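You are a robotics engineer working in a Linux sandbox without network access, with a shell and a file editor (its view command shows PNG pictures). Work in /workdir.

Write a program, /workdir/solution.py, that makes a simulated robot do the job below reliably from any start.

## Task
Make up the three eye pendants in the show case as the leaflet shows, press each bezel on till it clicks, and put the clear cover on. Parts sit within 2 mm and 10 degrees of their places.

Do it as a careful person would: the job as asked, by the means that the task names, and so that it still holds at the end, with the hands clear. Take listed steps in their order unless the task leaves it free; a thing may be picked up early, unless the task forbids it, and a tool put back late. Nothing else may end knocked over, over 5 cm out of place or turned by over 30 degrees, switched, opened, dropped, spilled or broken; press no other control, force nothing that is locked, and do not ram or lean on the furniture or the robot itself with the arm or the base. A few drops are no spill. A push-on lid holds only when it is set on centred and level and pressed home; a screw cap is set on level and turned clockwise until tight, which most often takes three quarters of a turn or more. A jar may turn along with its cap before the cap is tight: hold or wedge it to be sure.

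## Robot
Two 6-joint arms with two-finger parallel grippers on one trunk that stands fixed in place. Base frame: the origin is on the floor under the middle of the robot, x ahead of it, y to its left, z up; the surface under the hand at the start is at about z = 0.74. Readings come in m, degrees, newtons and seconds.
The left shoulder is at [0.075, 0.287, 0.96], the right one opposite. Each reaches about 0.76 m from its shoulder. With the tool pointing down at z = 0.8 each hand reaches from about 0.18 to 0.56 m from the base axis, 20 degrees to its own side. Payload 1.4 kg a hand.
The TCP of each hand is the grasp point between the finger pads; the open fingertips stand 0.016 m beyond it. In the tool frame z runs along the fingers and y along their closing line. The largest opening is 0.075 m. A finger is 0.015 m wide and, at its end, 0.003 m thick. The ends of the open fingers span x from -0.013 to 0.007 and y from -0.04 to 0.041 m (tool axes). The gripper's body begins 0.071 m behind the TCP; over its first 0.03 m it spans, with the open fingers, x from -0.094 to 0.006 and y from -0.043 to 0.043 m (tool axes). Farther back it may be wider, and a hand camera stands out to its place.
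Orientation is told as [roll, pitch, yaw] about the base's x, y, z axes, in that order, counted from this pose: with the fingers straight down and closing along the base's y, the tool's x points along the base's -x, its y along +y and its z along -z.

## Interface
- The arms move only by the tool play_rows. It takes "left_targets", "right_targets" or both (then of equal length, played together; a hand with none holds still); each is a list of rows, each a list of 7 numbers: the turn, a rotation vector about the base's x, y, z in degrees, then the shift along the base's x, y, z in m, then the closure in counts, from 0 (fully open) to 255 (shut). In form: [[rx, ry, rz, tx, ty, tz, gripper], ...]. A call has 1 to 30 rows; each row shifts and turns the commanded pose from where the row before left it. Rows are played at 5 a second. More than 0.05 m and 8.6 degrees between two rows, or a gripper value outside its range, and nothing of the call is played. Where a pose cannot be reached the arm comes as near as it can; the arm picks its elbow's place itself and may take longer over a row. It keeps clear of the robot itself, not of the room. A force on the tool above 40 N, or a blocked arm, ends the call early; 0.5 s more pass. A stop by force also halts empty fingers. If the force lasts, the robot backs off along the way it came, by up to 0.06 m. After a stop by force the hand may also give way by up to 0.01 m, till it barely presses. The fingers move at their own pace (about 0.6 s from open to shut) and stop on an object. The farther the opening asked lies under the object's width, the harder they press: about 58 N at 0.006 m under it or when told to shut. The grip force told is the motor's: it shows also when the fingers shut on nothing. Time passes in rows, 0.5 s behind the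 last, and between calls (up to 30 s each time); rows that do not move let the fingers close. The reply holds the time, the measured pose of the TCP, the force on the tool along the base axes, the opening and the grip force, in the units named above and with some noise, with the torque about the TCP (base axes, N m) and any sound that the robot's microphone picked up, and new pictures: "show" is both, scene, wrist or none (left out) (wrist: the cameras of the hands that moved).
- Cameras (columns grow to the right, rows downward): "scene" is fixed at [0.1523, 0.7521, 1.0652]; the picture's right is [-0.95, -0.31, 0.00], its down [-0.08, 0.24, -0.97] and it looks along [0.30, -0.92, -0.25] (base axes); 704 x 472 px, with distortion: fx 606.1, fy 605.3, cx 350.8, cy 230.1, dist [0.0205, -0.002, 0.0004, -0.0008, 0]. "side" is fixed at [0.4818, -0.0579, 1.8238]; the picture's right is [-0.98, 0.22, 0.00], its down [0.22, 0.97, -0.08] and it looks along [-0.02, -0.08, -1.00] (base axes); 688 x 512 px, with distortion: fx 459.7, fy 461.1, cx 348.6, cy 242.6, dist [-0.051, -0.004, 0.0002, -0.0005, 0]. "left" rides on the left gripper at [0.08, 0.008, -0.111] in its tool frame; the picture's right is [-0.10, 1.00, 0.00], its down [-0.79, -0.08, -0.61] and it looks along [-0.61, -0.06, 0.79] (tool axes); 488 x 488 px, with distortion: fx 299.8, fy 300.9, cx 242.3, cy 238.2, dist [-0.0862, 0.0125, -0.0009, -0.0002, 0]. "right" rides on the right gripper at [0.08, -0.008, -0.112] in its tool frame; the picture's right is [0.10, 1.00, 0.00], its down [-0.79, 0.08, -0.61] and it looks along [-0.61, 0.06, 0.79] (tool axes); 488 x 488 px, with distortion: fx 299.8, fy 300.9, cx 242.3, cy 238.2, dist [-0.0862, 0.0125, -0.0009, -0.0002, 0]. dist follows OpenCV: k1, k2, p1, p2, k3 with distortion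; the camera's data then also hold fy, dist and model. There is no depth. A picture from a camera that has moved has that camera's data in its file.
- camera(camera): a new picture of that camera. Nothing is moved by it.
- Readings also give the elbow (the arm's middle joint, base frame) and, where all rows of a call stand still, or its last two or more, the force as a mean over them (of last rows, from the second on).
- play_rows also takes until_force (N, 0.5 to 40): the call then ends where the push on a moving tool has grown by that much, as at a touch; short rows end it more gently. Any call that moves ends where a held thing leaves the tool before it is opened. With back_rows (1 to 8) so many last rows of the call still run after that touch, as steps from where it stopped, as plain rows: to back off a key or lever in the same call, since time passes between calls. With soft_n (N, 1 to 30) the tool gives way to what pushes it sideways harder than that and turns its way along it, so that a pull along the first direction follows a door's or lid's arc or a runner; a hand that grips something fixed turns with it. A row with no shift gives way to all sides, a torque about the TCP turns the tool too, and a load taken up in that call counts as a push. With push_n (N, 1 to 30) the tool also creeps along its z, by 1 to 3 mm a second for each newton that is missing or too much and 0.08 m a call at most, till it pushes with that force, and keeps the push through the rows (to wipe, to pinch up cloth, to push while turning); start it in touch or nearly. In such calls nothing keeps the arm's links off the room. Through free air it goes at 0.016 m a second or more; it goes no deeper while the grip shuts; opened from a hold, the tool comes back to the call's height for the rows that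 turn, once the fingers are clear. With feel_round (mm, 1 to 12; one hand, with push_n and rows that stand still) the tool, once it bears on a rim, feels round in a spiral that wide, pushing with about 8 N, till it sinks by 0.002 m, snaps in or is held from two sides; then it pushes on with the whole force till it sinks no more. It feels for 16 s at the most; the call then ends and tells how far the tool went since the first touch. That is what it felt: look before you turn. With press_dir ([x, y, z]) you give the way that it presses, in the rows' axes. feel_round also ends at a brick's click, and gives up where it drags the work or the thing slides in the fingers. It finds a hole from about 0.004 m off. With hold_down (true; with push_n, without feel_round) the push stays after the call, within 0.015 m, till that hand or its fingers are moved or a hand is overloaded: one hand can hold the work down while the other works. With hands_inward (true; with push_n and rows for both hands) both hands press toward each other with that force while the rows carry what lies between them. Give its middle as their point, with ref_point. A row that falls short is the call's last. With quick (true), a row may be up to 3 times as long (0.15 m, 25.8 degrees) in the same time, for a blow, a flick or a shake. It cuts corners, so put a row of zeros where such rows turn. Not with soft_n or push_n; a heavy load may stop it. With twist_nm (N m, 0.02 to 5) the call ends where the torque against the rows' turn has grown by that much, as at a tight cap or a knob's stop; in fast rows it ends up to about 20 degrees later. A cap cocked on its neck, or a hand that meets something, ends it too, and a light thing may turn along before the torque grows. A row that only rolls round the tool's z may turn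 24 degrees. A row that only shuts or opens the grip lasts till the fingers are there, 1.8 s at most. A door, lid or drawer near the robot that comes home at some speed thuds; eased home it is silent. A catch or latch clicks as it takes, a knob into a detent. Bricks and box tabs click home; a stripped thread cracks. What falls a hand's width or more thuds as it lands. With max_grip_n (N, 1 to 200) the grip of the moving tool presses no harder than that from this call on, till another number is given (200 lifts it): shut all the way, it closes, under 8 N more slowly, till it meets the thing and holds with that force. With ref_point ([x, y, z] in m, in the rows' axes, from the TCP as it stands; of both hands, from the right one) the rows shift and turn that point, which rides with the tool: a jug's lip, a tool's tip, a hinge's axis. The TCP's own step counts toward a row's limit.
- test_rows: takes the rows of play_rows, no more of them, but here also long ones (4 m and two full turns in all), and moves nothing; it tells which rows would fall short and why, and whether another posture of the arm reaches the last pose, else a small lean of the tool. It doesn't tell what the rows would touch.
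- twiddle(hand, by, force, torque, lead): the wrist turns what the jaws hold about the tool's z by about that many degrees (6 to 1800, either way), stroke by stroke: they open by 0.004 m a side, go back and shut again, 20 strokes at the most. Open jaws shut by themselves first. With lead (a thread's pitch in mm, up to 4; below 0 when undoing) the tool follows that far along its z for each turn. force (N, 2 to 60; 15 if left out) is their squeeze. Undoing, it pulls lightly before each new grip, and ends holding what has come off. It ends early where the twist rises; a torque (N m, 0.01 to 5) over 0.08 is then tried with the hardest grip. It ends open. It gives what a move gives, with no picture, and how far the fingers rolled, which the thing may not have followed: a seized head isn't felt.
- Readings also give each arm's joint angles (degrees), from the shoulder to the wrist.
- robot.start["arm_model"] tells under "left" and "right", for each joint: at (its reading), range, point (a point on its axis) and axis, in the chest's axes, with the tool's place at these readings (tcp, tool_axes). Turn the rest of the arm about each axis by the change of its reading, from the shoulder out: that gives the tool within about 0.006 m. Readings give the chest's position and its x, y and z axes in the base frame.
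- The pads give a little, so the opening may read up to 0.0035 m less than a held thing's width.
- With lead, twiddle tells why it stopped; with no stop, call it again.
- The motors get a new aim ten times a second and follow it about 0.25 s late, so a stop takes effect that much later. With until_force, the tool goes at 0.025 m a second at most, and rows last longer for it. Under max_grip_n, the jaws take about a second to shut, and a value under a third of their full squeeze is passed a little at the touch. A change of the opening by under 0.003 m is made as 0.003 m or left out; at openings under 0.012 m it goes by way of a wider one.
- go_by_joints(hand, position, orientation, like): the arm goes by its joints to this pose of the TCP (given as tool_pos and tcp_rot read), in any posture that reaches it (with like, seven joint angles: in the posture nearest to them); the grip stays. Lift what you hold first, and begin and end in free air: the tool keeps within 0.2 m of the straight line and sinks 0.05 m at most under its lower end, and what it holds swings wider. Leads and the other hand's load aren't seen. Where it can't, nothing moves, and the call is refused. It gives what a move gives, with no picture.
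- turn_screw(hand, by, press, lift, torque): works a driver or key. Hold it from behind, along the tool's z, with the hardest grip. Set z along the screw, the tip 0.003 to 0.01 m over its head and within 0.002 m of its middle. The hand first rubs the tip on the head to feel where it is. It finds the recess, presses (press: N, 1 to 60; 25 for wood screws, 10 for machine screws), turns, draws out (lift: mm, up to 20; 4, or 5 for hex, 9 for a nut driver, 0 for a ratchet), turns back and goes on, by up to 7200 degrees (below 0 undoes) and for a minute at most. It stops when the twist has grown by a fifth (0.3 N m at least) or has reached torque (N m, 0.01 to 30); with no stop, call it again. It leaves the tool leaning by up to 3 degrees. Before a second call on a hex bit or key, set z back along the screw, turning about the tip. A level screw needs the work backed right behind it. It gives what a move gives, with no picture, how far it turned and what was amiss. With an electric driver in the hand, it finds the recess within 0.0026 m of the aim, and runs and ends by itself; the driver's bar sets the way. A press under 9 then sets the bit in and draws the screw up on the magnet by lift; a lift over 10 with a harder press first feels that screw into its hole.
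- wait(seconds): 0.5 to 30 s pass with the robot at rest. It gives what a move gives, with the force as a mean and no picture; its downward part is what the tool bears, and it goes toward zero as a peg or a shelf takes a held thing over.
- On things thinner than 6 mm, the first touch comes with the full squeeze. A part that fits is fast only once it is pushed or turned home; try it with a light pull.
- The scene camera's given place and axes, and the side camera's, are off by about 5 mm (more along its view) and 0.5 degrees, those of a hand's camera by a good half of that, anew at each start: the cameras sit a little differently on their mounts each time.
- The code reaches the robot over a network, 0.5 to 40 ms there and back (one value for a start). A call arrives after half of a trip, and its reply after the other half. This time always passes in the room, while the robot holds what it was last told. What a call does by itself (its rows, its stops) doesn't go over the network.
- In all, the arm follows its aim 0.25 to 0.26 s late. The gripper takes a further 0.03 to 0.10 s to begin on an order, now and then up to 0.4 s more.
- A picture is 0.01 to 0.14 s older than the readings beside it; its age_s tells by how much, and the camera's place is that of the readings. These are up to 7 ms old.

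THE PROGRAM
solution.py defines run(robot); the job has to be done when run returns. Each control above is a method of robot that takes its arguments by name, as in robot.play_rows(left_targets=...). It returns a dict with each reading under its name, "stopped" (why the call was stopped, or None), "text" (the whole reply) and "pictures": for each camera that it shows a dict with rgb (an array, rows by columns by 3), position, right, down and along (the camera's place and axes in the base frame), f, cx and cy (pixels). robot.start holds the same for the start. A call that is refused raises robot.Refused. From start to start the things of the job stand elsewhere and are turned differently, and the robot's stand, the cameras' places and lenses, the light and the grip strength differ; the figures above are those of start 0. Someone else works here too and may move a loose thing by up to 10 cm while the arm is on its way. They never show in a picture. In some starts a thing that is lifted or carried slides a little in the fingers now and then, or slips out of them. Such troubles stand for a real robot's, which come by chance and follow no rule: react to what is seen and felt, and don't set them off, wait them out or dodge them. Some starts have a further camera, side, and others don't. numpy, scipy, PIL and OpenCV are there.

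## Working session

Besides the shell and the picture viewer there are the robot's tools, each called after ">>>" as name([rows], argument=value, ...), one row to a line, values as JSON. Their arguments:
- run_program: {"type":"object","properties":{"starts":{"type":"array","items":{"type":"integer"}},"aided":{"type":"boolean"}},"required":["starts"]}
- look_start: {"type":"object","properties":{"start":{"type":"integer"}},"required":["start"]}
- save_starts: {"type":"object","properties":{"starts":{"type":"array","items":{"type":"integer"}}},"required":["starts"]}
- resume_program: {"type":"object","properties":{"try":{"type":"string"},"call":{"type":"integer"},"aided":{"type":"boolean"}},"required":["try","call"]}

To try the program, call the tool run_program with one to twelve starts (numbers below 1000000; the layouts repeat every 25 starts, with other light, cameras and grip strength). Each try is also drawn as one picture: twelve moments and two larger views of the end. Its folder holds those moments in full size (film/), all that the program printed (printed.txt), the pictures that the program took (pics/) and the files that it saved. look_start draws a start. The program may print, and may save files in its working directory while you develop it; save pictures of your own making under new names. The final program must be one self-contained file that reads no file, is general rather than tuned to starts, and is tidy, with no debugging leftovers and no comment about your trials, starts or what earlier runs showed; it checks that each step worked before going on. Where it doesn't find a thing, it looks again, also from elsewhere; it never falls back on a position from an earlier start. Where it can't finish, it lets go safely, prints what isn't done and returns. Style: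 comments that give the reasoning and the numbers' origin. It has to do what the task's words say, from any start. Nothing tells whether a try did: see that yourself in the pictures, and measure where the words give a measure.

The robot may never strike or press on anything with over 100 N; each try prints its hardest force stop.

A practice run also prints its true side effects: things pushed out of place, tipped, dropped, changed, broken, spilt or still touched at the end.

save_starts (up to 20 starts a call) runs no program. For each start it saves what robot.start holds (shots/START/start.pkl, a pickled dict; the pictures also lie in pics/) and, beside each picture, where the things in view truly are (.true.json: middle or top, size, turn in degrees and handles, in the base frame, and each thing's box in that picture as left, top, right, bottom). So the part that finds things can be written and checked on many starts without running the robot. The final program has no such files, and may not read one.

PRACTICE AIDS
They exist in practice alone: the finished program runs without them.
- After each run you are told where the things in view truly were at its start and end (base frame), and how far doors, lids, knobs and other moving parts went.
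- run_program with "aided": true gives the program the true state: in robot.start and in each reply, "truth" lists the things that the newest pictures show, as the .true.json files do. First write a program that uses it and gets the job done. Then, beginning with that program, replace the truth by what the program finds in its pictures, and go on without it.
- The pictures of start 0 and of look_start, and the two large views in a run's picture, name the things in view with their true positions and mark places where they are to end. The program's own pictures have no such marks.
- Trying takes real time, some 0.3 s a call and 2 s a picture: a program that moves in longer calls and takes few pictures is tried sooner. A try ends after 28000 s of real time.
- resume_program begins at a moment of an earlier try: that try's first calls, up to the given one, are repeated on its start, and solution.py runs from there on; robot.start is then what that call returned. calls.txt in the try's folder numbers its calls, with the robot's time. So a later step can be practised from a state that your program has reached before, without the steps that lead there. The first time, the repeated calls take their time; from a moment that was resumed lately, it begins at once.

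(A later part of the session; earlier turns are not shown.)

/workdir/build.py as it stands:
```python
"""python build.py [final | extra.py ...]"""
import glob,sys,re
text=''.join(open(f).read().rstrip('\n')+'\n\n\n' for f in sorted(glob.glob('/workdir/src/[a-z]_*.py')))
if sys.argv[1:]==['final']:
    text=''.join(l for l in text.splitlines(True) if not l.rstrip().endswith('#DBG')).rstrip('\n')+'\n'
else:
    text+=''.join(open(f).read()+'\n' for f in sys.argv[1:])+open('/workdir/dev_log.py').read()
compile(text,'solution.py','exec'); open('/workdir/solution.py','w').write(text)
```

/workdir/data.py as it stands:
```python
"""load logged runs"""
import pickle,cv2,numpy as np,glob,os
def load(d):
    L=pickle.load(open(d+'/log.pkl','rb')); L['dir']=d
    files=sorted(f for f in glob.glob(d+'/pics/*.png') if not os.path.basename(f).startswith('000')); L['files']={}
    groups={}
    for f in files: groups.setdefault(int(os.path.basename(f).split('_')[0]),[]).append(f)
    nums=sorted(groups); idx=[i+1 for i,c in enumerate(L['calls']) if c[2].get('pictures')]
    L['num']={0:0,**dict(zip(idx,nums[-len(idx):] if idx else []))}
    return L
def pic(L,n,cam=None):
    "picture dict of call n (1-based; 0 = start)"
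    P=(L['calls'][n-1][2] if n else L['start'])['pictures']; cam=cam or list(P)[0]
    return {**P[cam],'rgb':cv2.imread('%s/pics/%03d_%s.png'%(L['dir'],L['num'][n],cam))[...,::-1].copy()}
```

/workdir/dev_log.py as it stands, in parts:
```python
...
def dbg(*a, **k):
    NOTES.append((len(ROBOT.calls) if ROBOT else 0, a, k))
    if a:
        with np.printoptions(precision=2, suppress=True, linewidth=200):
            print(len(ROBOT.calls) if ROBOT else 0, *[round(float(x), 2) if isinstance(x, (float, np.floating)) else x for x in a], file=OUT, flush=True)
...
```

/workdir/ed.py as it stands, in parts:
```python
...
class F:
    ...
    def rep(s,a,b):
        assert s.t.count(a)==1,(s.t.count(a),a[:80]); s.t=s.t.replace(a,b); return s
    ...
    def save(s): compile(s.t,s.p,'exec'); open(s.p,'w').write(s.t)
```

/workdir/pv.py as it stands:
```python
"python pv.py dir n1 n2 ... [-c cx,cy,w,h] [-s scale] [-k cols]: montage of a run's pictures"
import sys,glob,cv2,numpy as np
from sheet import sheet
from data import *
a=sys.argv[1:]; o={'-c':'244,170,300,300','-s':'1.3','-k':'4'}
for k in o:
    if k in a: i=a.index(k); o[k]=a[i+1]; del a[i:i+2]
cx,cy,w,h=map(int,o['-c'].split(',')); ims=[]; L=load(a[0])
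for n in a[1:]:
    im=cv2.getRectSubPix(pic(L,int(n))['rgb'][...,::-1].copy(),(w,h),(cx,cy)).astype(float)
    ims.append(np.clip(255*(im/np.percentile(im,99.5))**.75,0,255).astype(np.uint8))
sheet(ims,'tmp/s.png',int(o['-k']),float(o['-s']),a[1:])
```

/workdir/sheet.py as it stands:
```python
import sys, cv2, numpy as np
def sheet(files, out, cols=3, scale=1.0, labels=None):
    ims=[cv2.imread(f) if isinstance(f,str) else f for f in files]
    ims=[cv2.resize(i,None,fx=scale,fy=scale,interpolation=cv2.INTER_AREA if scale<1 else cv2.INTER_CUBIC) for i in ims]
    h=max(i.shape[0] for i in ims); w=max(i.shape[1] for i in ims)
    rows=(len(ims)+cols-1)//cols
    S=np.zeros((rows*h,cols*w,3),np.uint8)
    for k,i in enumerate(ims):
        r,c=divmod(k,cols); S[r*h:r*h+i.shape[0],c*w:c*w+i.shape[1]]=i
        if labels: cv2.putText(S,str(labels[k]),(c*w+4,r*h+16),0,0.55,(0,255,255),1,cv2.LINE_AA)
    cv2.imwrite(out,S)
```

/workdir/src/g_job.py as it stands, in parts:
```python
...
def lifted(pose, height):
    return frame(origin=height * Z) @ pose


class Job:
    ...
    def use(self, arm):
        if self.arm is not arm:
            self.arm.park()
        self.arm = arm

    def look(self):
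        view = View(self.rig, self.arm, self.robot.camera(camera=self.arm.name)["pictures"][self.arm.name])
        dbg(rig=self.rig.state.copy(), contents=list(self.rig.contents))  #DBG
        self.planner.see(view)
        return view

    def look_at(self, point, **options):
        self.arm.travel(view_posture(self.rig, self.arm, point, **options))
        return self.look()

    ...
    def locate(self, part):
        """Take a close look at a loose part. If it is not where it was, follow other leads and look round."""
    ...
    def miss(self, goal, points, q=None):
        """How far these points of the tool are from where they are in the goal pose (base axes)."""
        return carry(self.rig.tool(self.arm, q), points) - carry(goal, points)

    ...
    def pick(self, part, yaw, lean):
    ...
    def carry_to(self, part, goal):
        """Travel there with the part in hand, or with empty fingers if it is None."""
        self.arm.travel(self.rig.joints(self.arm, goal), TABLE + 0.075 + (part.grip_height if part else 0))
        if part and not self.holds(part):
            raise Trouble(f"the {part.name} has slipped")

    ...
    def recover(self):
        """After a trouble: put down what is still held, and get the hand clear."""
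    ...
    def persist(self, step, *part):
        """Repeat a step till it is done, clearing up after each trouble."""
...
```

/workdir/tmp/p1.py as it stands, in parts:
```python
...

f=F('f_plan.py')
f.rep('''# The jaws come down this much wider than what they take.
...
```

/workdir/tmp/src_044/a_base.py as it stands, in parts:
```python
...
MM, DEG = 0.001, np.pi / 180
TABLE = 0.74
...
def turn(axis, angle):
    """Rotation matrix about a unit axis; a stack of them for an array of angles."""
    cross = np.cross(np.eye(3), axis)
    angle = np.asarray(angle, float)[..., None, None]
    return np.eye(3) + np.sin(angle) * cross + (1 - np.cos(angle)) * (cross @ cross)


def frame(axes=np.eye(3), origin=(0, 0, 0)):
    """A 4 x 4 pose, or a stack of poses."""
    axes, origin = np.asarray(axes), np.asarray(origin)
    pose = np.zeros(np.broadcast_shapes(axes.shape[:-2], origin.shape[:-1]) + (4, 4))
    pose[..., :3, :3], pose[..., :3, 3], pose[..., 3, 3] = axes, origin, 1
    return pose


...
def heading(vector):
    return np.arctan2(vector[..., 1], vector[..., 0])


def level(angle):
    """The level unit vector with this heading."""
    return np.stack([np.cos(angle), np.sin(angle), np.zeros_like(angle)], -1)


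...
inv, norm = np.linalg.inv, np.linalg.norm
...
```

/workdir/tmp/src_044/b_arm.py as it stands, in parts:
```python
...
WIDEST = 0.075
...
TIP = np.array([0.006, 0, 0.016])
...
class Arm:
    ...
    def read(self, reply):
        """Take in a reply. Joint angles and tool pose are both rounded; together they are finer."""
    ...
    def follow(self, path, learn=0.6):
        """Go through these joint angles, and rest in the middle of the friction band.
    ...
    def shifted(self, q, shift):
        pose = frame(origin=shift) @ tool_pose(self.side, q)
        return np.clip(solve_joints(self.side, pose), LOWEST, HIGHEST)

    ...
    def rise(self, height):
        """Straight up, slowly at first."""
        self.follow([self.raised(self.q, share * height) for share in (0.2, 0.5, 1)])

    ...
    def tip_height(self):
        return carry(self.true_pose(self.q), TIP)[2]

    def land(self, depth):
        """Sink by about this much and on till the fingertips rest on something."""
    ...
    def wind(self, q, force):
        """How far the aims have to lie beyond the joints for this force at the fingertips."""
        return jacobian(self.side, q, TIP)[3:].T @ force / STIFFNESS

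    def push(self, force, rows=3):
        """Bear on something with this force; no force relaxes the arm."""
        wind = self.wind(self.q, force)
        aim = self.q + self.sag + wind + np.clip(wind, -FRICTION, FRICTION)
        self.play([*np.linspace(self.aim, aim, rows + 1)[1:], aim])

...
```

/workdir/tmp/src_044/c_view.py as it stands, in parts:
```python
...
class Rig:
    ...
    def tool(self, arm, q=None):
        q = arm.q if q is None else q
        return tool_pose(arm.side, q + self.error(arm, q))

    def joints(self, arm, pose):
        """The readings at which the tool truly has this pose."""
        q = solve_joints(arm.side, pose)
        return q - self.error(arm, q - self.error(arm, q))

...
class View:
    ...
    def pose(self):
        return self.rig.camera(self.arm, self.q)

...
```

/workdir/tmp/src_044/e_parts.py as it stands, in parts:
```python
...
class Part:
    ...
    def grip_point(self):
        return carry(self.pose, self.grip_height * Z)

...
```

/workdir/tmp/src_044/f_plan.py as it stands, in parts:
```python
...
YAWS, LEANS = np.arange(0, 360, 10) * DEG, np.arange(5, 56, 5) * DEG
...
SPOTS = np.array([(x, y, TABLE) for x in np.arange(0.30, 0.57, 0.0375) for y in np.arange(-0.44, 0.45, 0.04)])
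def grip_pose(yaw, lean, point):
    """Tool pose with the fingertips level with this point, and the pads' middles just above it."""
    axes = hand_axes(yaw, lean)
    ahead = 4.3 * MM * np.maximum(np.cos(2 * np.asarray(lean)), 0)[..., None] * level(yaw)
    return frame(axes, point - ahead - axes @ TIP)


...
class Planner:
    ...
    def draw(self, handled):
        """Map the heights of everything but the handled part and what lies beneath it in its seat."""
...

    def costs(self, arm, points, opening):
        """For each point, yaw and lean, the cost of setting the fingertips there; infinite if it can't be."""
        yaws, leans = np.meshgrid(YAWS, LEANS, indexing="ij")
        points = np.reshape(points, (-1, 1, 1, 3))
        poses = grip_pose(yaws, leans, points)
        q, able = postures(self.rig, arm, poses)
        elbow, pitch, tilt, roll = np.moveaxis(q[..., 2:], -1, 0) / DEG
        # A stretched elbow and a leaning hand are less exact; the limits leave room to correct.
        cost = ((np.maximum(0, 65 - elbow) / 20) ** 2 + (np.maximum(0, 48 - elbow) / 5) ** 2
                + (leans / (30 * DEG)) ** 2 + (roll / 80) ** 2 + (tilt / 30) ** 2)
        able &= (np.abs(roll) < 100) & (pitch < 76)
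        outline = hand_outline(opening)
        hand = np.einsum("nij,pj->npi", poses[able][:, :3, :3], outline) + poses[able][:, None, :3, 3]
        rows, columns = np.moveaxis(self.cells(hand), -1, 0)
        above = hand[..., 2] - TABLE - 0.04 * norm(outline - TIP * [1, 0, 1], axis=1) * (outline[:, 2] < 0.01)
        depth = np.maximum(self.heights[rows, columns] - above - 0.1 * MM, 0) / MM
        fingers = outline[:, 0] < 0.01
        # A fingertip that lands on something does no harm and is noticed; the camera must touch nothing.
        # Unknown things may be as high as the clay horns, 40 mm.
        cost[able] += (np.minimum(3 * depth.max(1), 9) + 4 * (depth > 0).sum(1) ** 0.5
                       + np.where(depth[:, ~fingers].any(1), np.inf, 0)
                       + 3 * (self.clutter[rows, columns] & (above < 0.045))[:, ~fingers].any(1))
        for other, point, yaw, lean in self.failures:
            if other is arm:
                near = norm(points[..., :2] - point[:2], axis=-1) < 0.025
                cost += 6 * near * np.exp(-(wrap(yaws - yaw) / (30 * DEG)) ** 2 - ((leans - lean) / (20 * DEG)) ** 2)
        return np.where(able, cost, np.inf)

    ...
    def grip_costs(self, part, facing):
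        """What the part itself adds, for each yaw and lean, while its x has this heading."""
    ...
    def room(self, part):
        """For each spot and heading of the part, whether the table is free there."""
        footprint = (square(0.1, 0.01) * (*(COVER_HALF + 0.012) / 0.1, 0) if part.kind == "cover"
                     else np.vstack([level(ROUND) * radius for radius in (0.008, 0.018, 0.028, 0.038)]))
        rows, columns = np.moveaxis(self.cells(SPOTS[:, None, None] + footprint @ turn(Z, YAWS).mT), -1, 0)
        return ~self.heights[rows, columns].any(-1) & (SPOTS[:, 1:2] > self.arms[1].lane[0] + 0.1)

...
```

View /workdir/tmp/s.png

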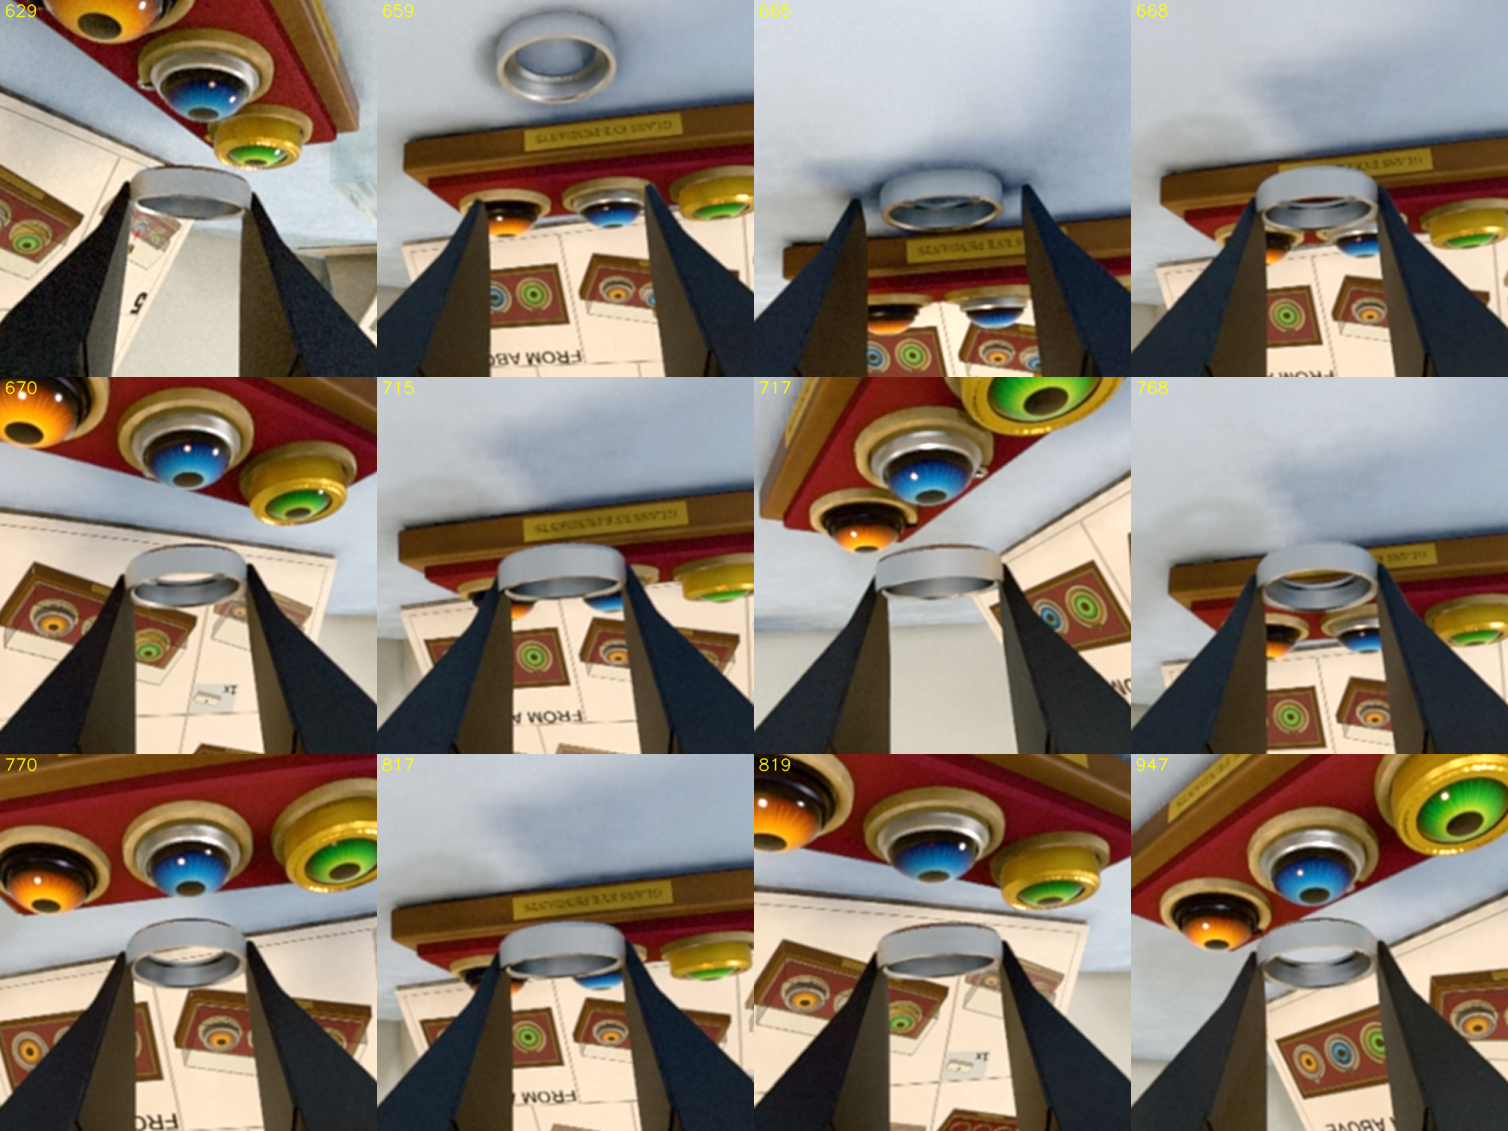

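```bash
cd /workdir; for r in 028 029 032 036 037 038 039 043; do echo $r $(ls -d runs/${r}_start* | wc -l) $(cat runs/${r}_start*/out.txt | grep -c "held thing left") $(cat runs/${r}_start*/out.txt | grep -c "has slipped"); done; python - <<'E'
import glob,re,collections
c=collections.Counter()
for f in glob.glob('/workdir/runs/0[234]*_start*/out.txt'):
    if int(f.split('/')[-2][:3])<24: continue
    last=None
    for l in open(f):
        m=re.match(r'\d+ +move (\w+ ?\w*) (left|right)',l)
        if m: last=m.group(1)
        if 'held thing left' in l or 'has slipped' in l: c[last.split()[-1] if last else None]+=1
print(c)
import cv2,numpy as np
from sheet import sheet
N=[(598,'right'),(602,'right'),(606,'right'),(609,'right'),(616,'right'),(619,'right'),(624,'right'),(627,'right')]
ims=[]
for n,c in N:
    im=cv2.imread('runs/044_start252/pics/%d_%s.png'%(n,c)); im=cv2.getRectSubPix(im,(260,260),(244,150)).astype(float)
    ims.append(np.clip(255*(im/np.percentile(im,99.5))**.75,0,255).astype(np.uint8))
sheet(ims,'tmp/s.png',4,1.45,[str(n) for n,c in N])
E
sed -n 596,632p runs/044_start252/calls.txt | tr '\n' ';'
```

```text
028 8 2 0
029 12 3 0
032 9 0 0
036 12 1 0
037 12 1 0
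038 12 2 0
039 12 5 0
043 12 6 0
Counter({'back': 9, 'eye': 8, 'cover': 7, 'bezel': 3})
596 925.8 s play_rows;597 927.2 s play_rows;598 928.1 s play_rows;599 929.6 s play_rows;600 934.6 s play_rows;601 935.7 s play_rows;602 939.8 s play_rows;603 939.8 s camera;604 942.3 s play_rows;605 945.4 s play_rows;606 945.4 s camera;607 947.2 s play_rows;608 948.8 s play_rows;609 950.1 s play_rows;610 951.4 s play_rows;611 951.4 s camera;612 953.0 s play_rows;613 954.6 s play_rows;614 954.6 s camera;615 958.0 s play_rows;616 958.0 s camera;617 959.8 s play_rows;618 961.2 s play_rows;619 962.5 s play_rows;620 964.0 s play_rows;621 965.7 s play_rows;622 967.3 s play_rows;623 968.6 s play_rows;624 969.9 s play_rows;625 971.5 s play_rows;626 973.2 s play_rows;627 974.7 s play_rows;628 976.0 s play_rows;629 977.4 s play_rows;630 978.9 s play_rows;631 980.6 s play_rows;632 982.2 s play_rows;
```

View /workdir/tmp/s.png

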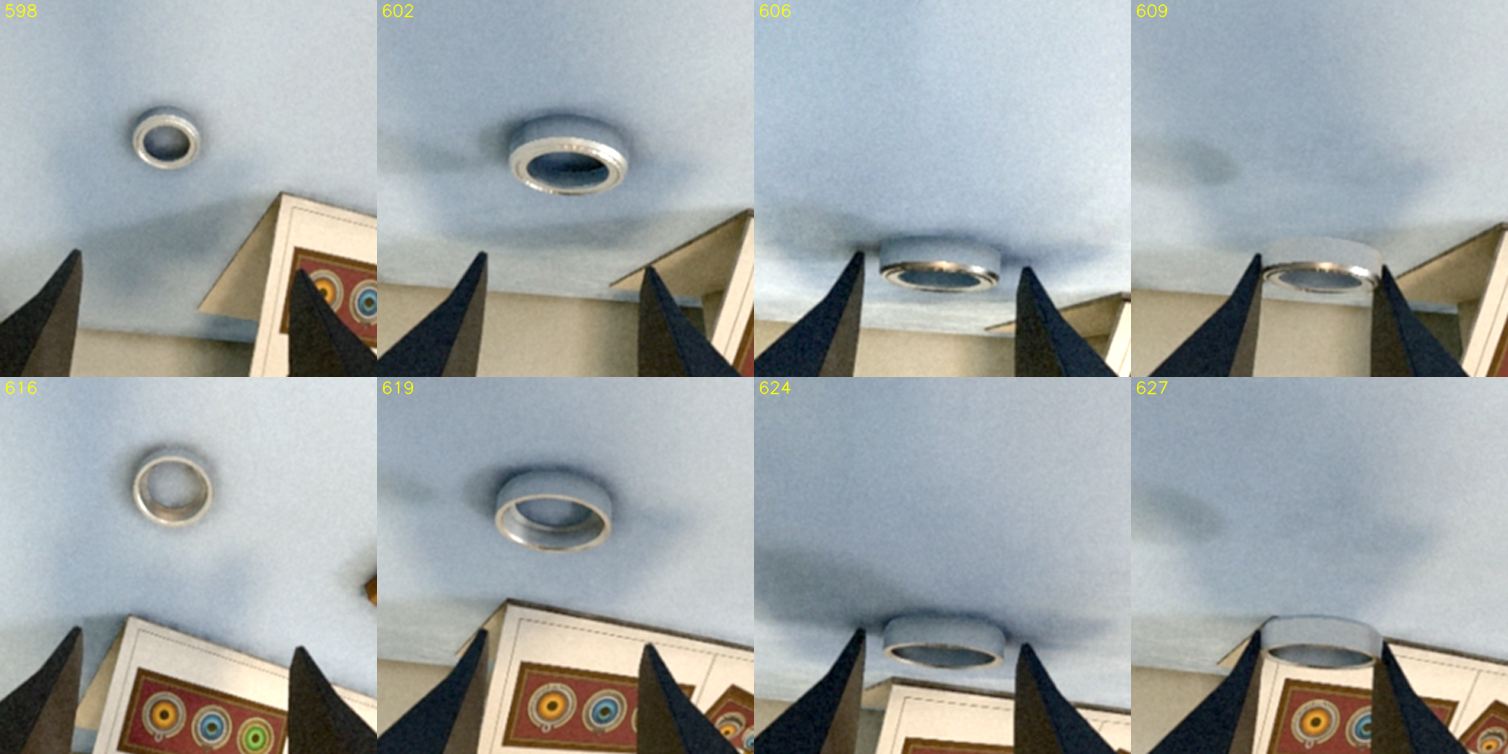

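```bash
cd /workdir && python - <<'E'
from ed import F
F('f_plan.py').rep('''    def costs(self, arm, points, opening):
        """For each point, yaw and lean, the cost of setting the fingertips there; infinite if it can't be."""
        yaws, leans = np.meshgrid(YAWS, LEANS, indexing="ij")''','''    def costs(self, arm, points, opening, leans=LEANS):
        """For each point, yaw and lean, the cost of setting the fingertips there; infinite if it can't be."""
        yaws, leans = np.meshgrid(YAWS, leans, indexing="ij")''').save()
E
cat > e20.py <<'E'
def flip(job, part, grip, down, back=-40*DEG, far=0.022):
    pl = job.planner; pl.draw(part)
    own = pl.grip_costs(part, heading(part.pose[:3, 0])) + np.maximum(0, 45 - LEANS / DEG) ** 2
    picks = np.array([pl.costs(a, (*part.grip_point[:2], TABLE), part.opening)[0] + own for a in job.arms])
    a, y, l = np.unravel_index(picks.argmin(), picks.shape); arm, yaw, lean = job.arms[a], YAWS[y], LEANS[l]
    job.use(arm); dbg('flip', part.name, arm.name, yaw / DEG, lean / DEG, picks.min())
    job.pick(part, yaw, lean)
    c = pl.costs(arm, SPOTS + part.radius * Z, part.opening, [back])[..., 0] + np.where(pl.room(part).all(1), 3 * norm(SPOTS - part.pose[:3, 3], axis=1), np.inf)[:, None]
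    s, y = np.unravel_index(c.argmin(), c.shape); spot, yaw = SPOTS[s], YAWS[y]
    goal = grip_pose(yaw, back, spot + part.radius * Z)
    dbg(' spot', spot, yaw / DEG, c.min(), job.rig.joints(arm, goal) / DEG)
    job.carry_to(part, lifted(goal, 0.02))
    arm.land(0.02); dbg(' landed', (arm.tip_height() - TABLE) * 1e3, arm.opening * 1e3, arm.squeeze); job.look()
    arm.grip(0, grip); dbg(' loose', (arm.tip_height() - TABLE) * 1e3, arm.opening * 1e3, arm.squeeze)
    start = job.rig.tool(arm); q0 = arm.q.copy()
    for half in (0, 1):
        path = [arm.shifted(q0, far * (share * level(yaw) - 0.4 * share**2 * Z)) for share in np.linspace(0, .5, 5) + half / 2]
        try: arm.follow([q + arm.wind(q, -down * Z) for q in path], learn=0)
        except Trouble as t: dbg(' stop', str(t))
        dbg(' rolled', turn(Z, -yaw) @ job.miss(start, TIP) * 1e3, arm.opening * 1e3, arm.squeeze); job.look()
    arm.grip(part.opening); job.in_hand = None; job.look()
    arm.rise(0.04); arm.grip(WIDEST)
    part.pose = frame(origin=spot + 0.03 * level(yaw))
    job.look_at(part.pose[:3, 3])
def run(robot):
    job = Job(robot); job.persist(job.survey)
    for k, grip, down in ((7, 5, 2), (6, 3, 2), (8, 5, 4), (0, 5, 3), (3, 5, 2)):
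        part = job.parts[k]
        try:
            job.locate(part); flip(job, part, grip, down)
        except Trouble as t:
            dbg('TROUBLE', str(t)); job.recover()
E
python build.py e20.py
```

```text
(no output)
```

>>> run_program(starts=[257], aided=true)

```text
start 257: the program ran to its end; ended at 309 s after 210 calls; force stops 0; side effects: none; picture: runs/046_start257/film.png
truly, at the start (base frame, m): show case middle [0.553, -0.105, 0.755], turned -98.0 degrees; locket back middle [0.603, -0.27, 0.744], turned 118.0 degrees; locket eye middle [0.591, 0.054, 0.746], turned 68.0 degrees; locket back middle [0.39, -0.383, 0.744], turned -75.0 degrees; locket eye middle [0.425, 0.2, 0.752], turned -138.0 degrees; locket back middle [0.479, -0.291, 0.744], turned -46.0 degrees; locket eye middle [0.369, 0.12, 0.746], turned -77.0 degrees; case cover middle [0.63, 0.312, 0.766], turned 165.0 degrees; snap bezel middle [0.313, -0.049, 0.745], turned 77.0 degrees; snap bezel middle [0.297, -0.21, 0.745], turned 98.0 degrees; snap bezel middle [0.394, -0.115, 0.745], turned 42.0 degrees; drying board middle [0.435, 0.254, 0.747], turned -67.0 degrees
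truly, at the end (base frame, m): show case middle [0.553, -0.105, 0.755], turned -98.0 degrees; locket back middle [0.287, -0.207, 0.757], turned -99.0 degrees; locket eye middle [0.308, 0.244, 0.755], turned 90.0 degrees; locket back middle [0.39, -0.383, 0.744], turned -75.0 degrees; locket eye middle [0.442, 0.197, 0.751], turned -142.0 degrees; locket back middle [0.479, -0.291, 0.744], turned -46.0 degrees; locket eye middle [0.369, 0.12, 0.746], turned -77.0 degrees; case cover middle [0.63, 0.312, 0.766], turned 165.0 degrees; snap bezel middle [0.291, 0.169, 0.76], turned 98.0 degrees; snap bezel middle [0.292, -0.242, 0.76], turned 81.0 degrees; snap bezel middle [0.31, -0.309, 0.745], turned 177.0 degrees; drying board middle [0.452, 0.26, 0.747], turned -65.0 degrees; clay horn middle [0.45, 0.48, 0.76], turned -90.0 degrees; clay horn middle [0.508, 0.48, 0.76], turned -90.0 degrees; clay horn middle [0.566, 0.48, 0.76], turned -90.0 degrees; clay horn middle [0.624, 0.48, 0.76], turned -90.0 degrees
```

```bash
cd /workdir && grep -v -E "found|case|aim|track" runs/046_start257/out.txt | cut -c1-170; python pv.py runs/046_start257 $(python - <<'E'
from data import *
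L=load('runs/046_start257')
N=[n+1 for n,a,k in L['notes'] if a and a[0] in(' landed',' rolled')]
out=[]
for i in range(0,len(N),3): out+=N[i:i+3]+[N[i+2]+2,[n for n in sorted(L['num']) if n>N[i+2]+2][0]]
print(*out)
E
) -k 5 -s 1.1 -c 244,180,280,280
```

```text
0 survey
56  wall 1.44 -0.51
60    examine silver bezel 0.89 1 [ 307.38 -209.94  737.33] 0.0
60 flip silver bezel right 310.0 45.0 5.95
67    straddle [-0.11  1.39  0.  ] 2.02 0.19 [-2.2 -0.3  6.8]
68    gripped 39.4 25.8
70    in hand 0.61 1 [ 0.36  0.32 -0.    0.45  0.55 -0.19] 39.4
70  spot [ 0.3  -0.24  0.74] 350.0 1.99 [ 5.36 60.27 84.52 76.28 -8.88 14.5 ]
73  landed 22.61 39.4 25.5
75  loose 22.78 39.8 7.5
76  rolled [ 6.8  -0.29  3.31] 39.8 7.7
78  rolled [15.64 -0.18  5.23] 39.8 7.5
88    examine gold bezel 0.86 1 [323.35 -45.56 735.89] -0.0
89 flip gold bezel left 310.0 45.0 2.26
96    straddle [ 3.23 -0.3   0.  ] 0.08 0.95 [-1.7  2.1  7. ]
97    gripped 39.6 25.4
99    in hand 0.66 1 [-0.19  0.55 -0.   -0.02  0.01 -0.03] 39.4
99  spot [0.3  0.16 0.74] 10.0 2.73 [-16.93  61.83  80.22  75.84  15.65 -15.74]
102  landed 21.24 39.2 24.3
104  loose 21.62 39.8 5.6
105  rolled [8.53 0.19 1.67] 39.8 6.2
107  rolled [15.26  1.22  4.66] 39.8 5.9
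118    examine black bezel 0.83 1 [ 404.34 -114.71  736.36] -0.0
118 flip black bezel right 30.0 45.0 2.25
125    straddle [5.19 0.92 0.  ] -1.55 0.22 [-5.4 -2.   9.5]
130    straddle [-4.1   0.79  0.  ] -0.06 0.49 [-5.  -1.3  8.1]
135    straddle [0.16 0.52 0.  ] 0.17 0.41 [-3.8 -1.1  7.7]
136    gripped 39.4 25.9
138    in hand 0.48 1 [ 0.02 -0.32  0.   -0.07  0.23  0.17] 39.4
138  spot [ 0.3  -0.32  0.74] 10.0 2.51 [ 1.53 60.18 84.82 76.65  6.48 -3.89]
141  landed 21.2 39.4 26.0
143  loose 21.28 39.8 7.1
144  rolled [6.97 1.27 2.64] 39.8 7.2
146  rolled [11.58  2.22  7.3 ] 39.8 7.1
156    examine gold back 0.94 0.91 [ 616.98 -271.82  737.04] 118.0
156 flip gold back right 0.0 45.0 2.27
163    straddle [2.56 0.72 0.  ] 0.79 -0.59 [-1.3  0.4  4.5]
164    gripped 37.4 25.5
166    in hand 0.95 0.79 [ 0.05 -0.17 -0.    0.29 -0.16  0.15] 37.4
166  spot [ 0.3  -0.16  0.74] 350.0 3.14 [ 16.62  62.39  79.56  77.02 -15.89  23.59]
169  landed 20.1 37.4 25.8
171  loose 20.27 38.0 8.0
172  rolled [ 4.94 -2.04  4.58] 38.0 7.2
174  rolled [12.47 -2.45  6.09] 38.0 7.4
185    perch 1.86 -1.62 1.0 0.99 1.0
185    examine green eye 0.99 1 [596.6   53.92 741.13] -0.0
185 flip green eye left 340.0 45.0 5.28
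192    straddle [-2.27  1.51  0.  ] -0.3 -2.32 [-3.2  1.8  4.4]
193    gripped 29.0 26.1
195    in hand 0.75 1 [-0.2  -0.61 -0.   -0.02 -0.35  0.17] 29.0
195  spot [0.3  0.24 0.74] 0.0 19.86 [-9.49 62.   82.18 76.49  4.71 -1.8 ]
198  landed 25.46 29.0 25.5
200  loose 25.45 29.3 7.7
201  rolled [11.32 -1.28  0.92] 29.3 7.6
203  rolled [18.64 -0.44  3.46] 29.3 8.4
210 cpu 17.63
```

View /workdir/tmp/s.png

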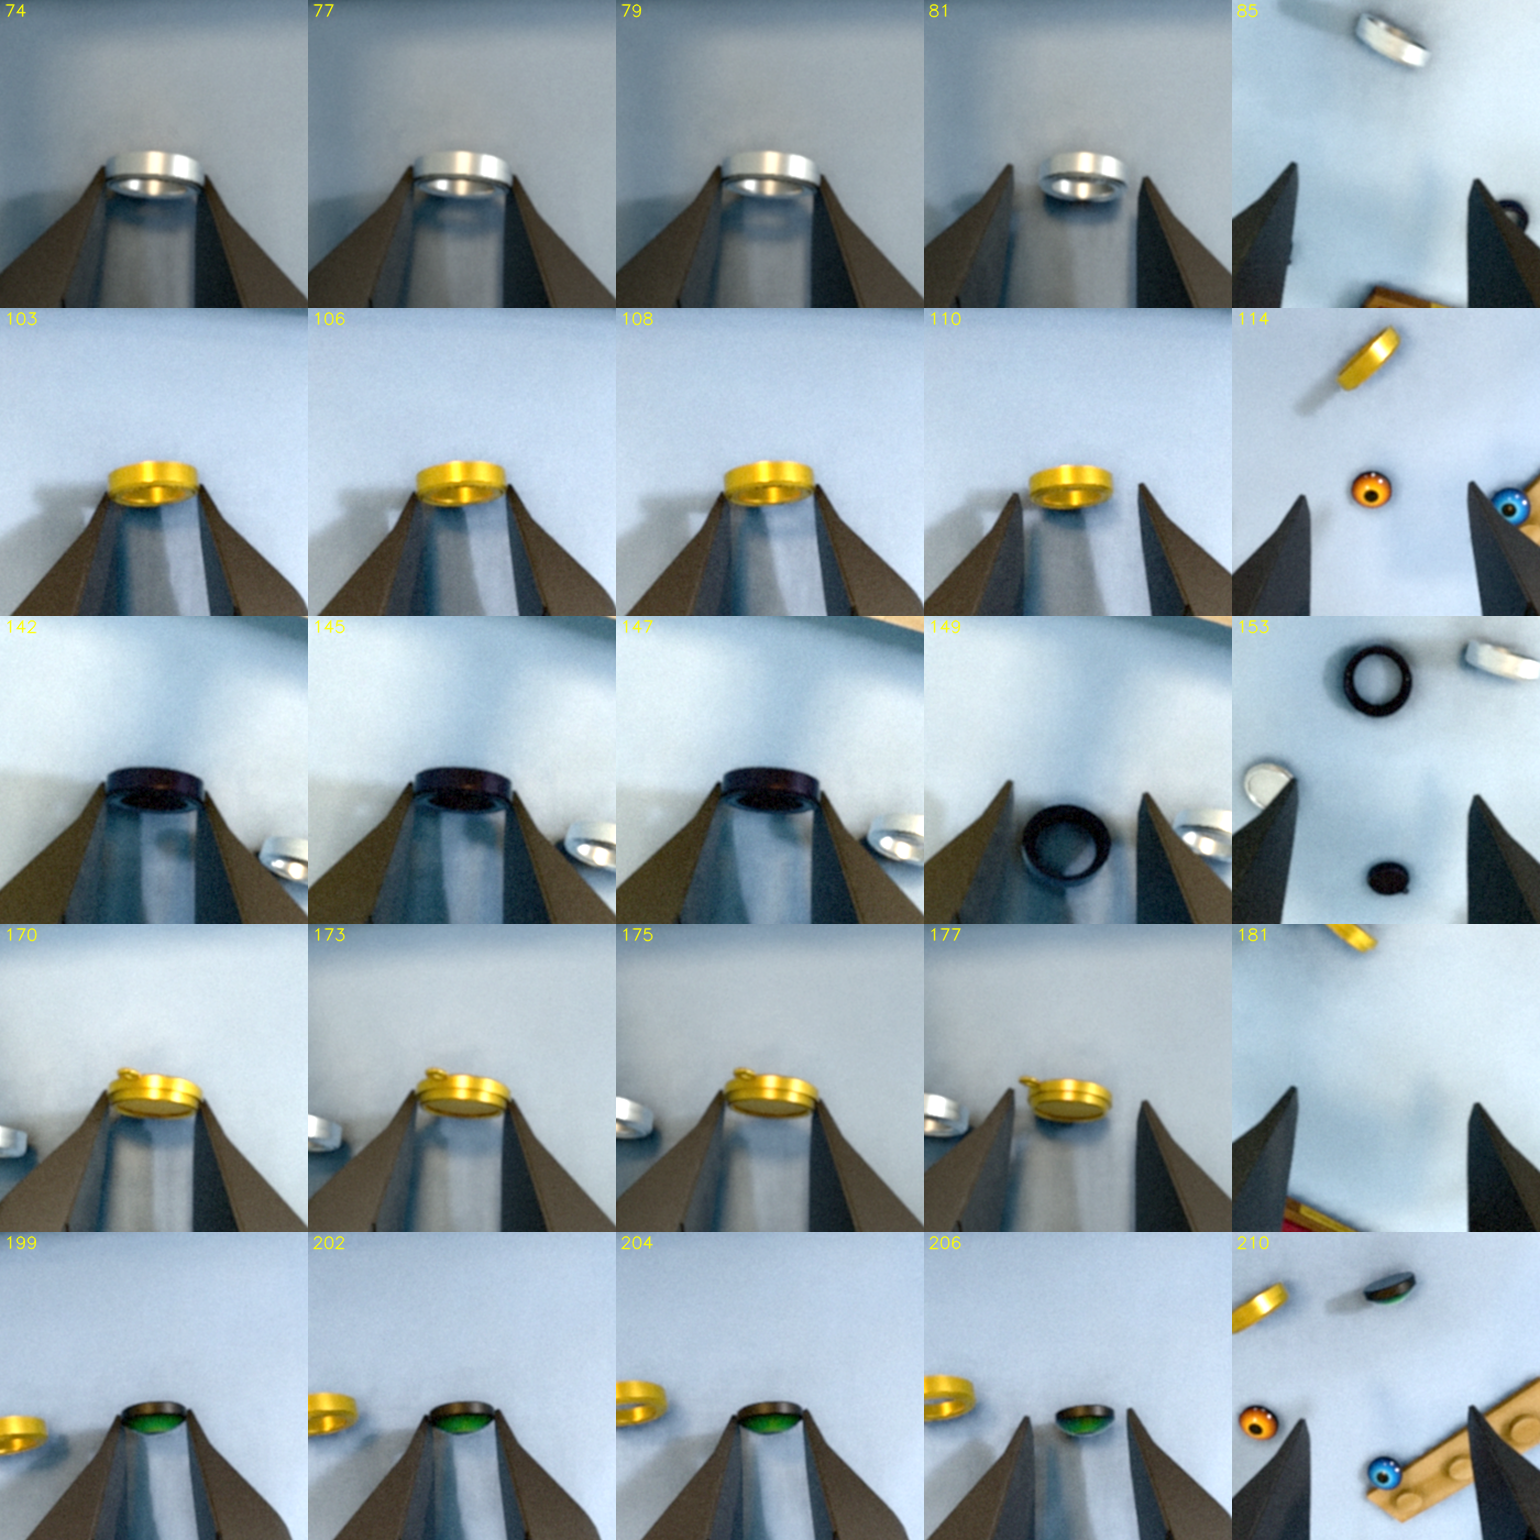

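```bash
cd /workdir && python - <<'E'
s=open('e20.py').read()
a=s.index("    for half in"); b=s.index("    arm.grip(part.opening); job.in_hand")
s=s[:a]+'''    arm.push(-down * Z); dbg(' bears', turn(Z, -yaw) @ job.miss(start, TIP) * 1e3, arm.force)
    for k in range(8):
        try: arm.push((1 + k) * level(yaw) - down * Z, rows=2)
        except Trouble as t: dbg(' stop', str(t))
        m = turn(Z, -yaw) @ job.miss(start, TIP)
        dbg('  step', m * 1e3, arm.opening * 1e3, arm.squeeze, turn(Z, -yaw) @ arm.force, (job.rig.tool(arm)[:3, 2] @ level(yaw)) / DEG)
        if m[0] > far: break
    dbg(' rolled'); job.look(); arm.push(0 * Z); dbg(' rolled'); job.look()
'''+s[b:]
s=s.replace("back=-40*DEG, far=0.022","back=-36*DEG, far=0.018").replace("((7, 5, 2), (6, 3, 2), (8, 5, 4), (0, 5, 3), (3, 5, 2))","((7, 1, 3), (6, 1, 5), (8, 4, 6), (0, 2, 5))")
open('e20.py','w').write(s)
E
python build.py e20.py
cat > t96.sh <<'X'
grep -v -E "found|case|aim|track" runs/$1/out.txt | cut -c1-170; python pv.py runs/$1 $(python - $1 <<'E'
from data import *
import sys
L=load('runs/'+sys.argv[1])
N=[n+1 for n,a,k in L['notes'] if a and a[0] in(' landed',' rolled')]
out=[]
for i in range(0,len(N),3): out+=N[i:i+3]+[N[i+2]+2,[n for n in sorted(L['num']) if n>N[i+2]+2][0]]
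print(*out)
E
) -k 5 -s 1 -c 244,180,260,260
X
```

```text
(no output)
```

>>> run_program(starts=[257], aided=true)

```text
start 257: the program ran to its end; ended at 284 s after 196 calls; force stops 0; side effects: none; picture: runs/047_start257/film.png
truly, at the start (base frame, m): show case middle [0.553, -0.105, 0.755], turned -98.0 degrees; locket back middle [0.603, -0.27, 0.744], turned 118.0 degrees; locket eye middle [0.591, 0.054, 0.746], turned 68.0 degrees; locket back middle [0.39, -0.383, 0.744], turned -75.0 degrees; locket eye middle [0.425, 0.2, 0.752], turned -138.0 degrees; locket back middle [0.479, -0.291, 0.744], turned -46.0 degrees; locket eye middle [0.369, 0.12, 0.746], turned -77.0 degrees; case cover middle [0.63, 0.312, 0.766], turned 165.0 degrees; snap bezel middle [0.313, -0.049, 0.745], turned 77.0 degrees; snap bezel middle [0.297, -0.21, 0.745], turned 98.0 degrees; snap bezel middle [0.394, -0.115, 0.745], turned 42.0 degrees; drying board middle [0.435, 0.254, 0.747], turned -67.0 degrees
truly, at the end (base frame, m): show case middle [0.553, -0.105, 0.755], turned -98.0 degrees; locket back middle [0.274, -0.355, 0.744], turned 107.0 degrees; locket eye middle [0.591, 0.054, 0.746], turned 68.0 degrees; locket back middle [0.408, -0.387, 0.744], turned -76.0 degrees; locket eye middle [0.425, 0.2, 0.752], turned -138.0 degrees; locket back middle [0.479, -0.291, 0.744], turned -46.0 degrees; locket eye middle [0.369, 0.12, 0.746], turned -77.0 degrees; case cover middle [0.63, 0.312, 0.766], turned 165.0 degrees; snap bezel middle [0.313, 0.131, 0.745], turned 54.0 degrees; snap bezel middle [0.3, -0.2, 0.745], turned 43.0 degrees; snap bezel middle [0.31, -0.278, 0.745], turned 169.0 degrees; drying board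 middle [0.435, 0.254, 0.747], turned -67.0 degrees; clay horn middle [0.45, 0.48, 0.76], turned -90.0 degrees; clay horn middle [0.508, 0.48, 0.76], turned -90.0 degrees; clay horn middle [0.566, 0.48, 0.76], turned -90.0 degrees; dragon eye middle [0.45, 0.605, 0.75], turned -65.0 degrees
```

```bash
cd /workdir && bash t96.sh 047_start257
```

```text
0 survey
56  wall 1.33 -0.51
60    examine silver bezel 0.85 1 [ 307.63 -210.09  736.71] -0.0
60 flip silver bezel right 310.0 45.0 5.95
67    straddle [3.87 0.44 0.  ] 1.92 0.55 [-4.2  0.  10.4]
73    straddle [-0.59  0.46  0.  ] 1.49 0.48 [-2.9  1.   9.2]
74    gripped 39.4 25.5
76    in hand 0.6 1 [0.02 0.37 0.   0.42 0.36 0.26] 39.4
76  spot [ 0.3  -0.2   0.74] 10.0 1.49 [18.58 59.59 82.14 76.02 -4.09  9.6 ]
79  landed 18.56 39.4 25.3
81  loose 18.81 40.0 5.2
82  bears [-0.18  0.26 -0.15] [-1.1 -1.1  3.6]
83   step [ 0.07  0.31 -0.16] 40.0 5.0 [-1.54 -0.64  2.4 ] -39.58
84   step [ 3.3   0.4  -0.76] 40.0 4.3 [-0.89  0.16  1.9 ] -39.15
85   step [ 7.06  0.08 -1.36] 40.0 4.6 [-1.2 -0.5  1.6] -38.63
86   step [13.25 -0.2  -3.05] 40.0 4.5 [-0.2   0.03  2.6 ] -37.62
87   step [ 25.24   0.05 -10.39] 40.0 4.4 [-1.51  0.06  0.  ] -35.05
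87  rolled
89  rolled
99    examine gold bezel 0.9 1 [323.63 -45.43 735.36] -0.0
100 flip gold bezel left 310.0 45.0 2.26
107    straddle [1.18 1.42 0.  ] 0.01 0.8 [-2.7  3.3  6.1]
108    gripped 39.6 25.7
110    in hand 0.6 1 [ 0.04  0.32 -0.   -0.2  -0.13  0.01] 39.6
110  spot [0.3  0.12 0.74] 0.0 2.21 [-25.89  62.75  74.53  76.91  13.64 -15.85]
113  landed 16.92 39.6 23.1
115  loose 16.36 40.0 4.6
116  bears [-0.44  0.95 -1.09] [ 0.4 -0.1  4.6]
117   step [ 0.01  1.52 -1.2 ] 40.0 4.1 [-3.4  1.   5.7] -38.12
118   step [ 3.25  1.83 -2.39] 40.0 4.2 [-2.2  0.1  4.6] -37.72
119   step [ 7.49  2.31 -3.93] 40.0 4.2 [-2.9 -0.1  3.1] -37.04
120   step [15.61  2.66 -8.66] 40.0 5.0 [-2.  -0.6  3.1] -35.64
121   step [22.94  3.51 -9.41] 40.0 3.7 [-3.6  0.5  2.7] -34.6
121  rolled
123  rolled
134    examine black bezel 0.82 1 [ 402.15 -104.44  737.91] -0.0
134 flip black bezel right 30.0 45.0 2.25
141    straddle [3.   3.46 0.  ] 0.21 0.8 [-6.6 -0.8 10.2]
142    gripped 39.6 25.6
144    in hand 0.6 1 [-0.29 -0.01  0.    0.09 -0.03  0.28] 39.4
144  spot [ 0.3  -0.28  0.74] 0.0 2.05 [ 3.46 56.58 88.65 72.73 -1.08  5.43]
148  landed 16.34 39.4 25.3
150  loose 17.3 40.0 8.0
151  bears [ 0.54 -0.27 -0.35] [-1.9 -1.3  6.9]
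152   step [ 0.82 -0.61 -0.05] 40.0 8.3 [-2.7 -0.4  5.4] -39.9
153   step [ 3.21 -0.76 -0.69] 40.0 8.3 [-4.9  0.3  4.4] -39.73
154   step [ 7.64 -0.45 -2.6 ] 40.0 8.1 [-3.4  0.2  4.6] -39.02
155   step [15.71 -0.06 -5.8 ] 39.8 6.7 [-0.9  0.3  3.4] -37.68
156   step [ 27.42   0.01 -11.78] 40.0 7.2 [-1.9 -0.2  3.4] -35.5
156  rolled
158  rolled
168    examine gold back 0.94 0.9 [ 617.29 -272.68  736.54] 118.0
168 flip gold back right 0.0 45.0 2.26
175    straddle [3.13 1.05 0.  ] 0.66 -0.92 [-3.7 -0.1  6. ]
176    gripped 37.6 21.1
178    in hand 0.93 0.79 [-0.01 -0.09 -0.    0.3  -0.15  0.05] 37.6
178  spot [ 0.3  -0.36  0.74] 350.0 2.42 [-12.04  57.89  86.07  74.03   2.18   0.98]
181  landed 20.88 37.6 20.8
183  loose 20.96 38.0 6.5
184  bears [ 0.64  0.58 -0.17] [-2.1  0.7  4.4]
185   step [ 3.37  0.76 -1.53] 38.2 5.9 [-2.32 -0.1   4.  ] -37.45
186   step [10.11  0.64 -4.51] 38.2 5.9 [-1.22 -0.01  4.3 ] -36.25
187   step [19.26  0.34 -9.17] 38.2 5.8 [-1.7  -0.71  4.2 ] -34.5
187  rolled
189  rolled
196 cpu 17.63
```

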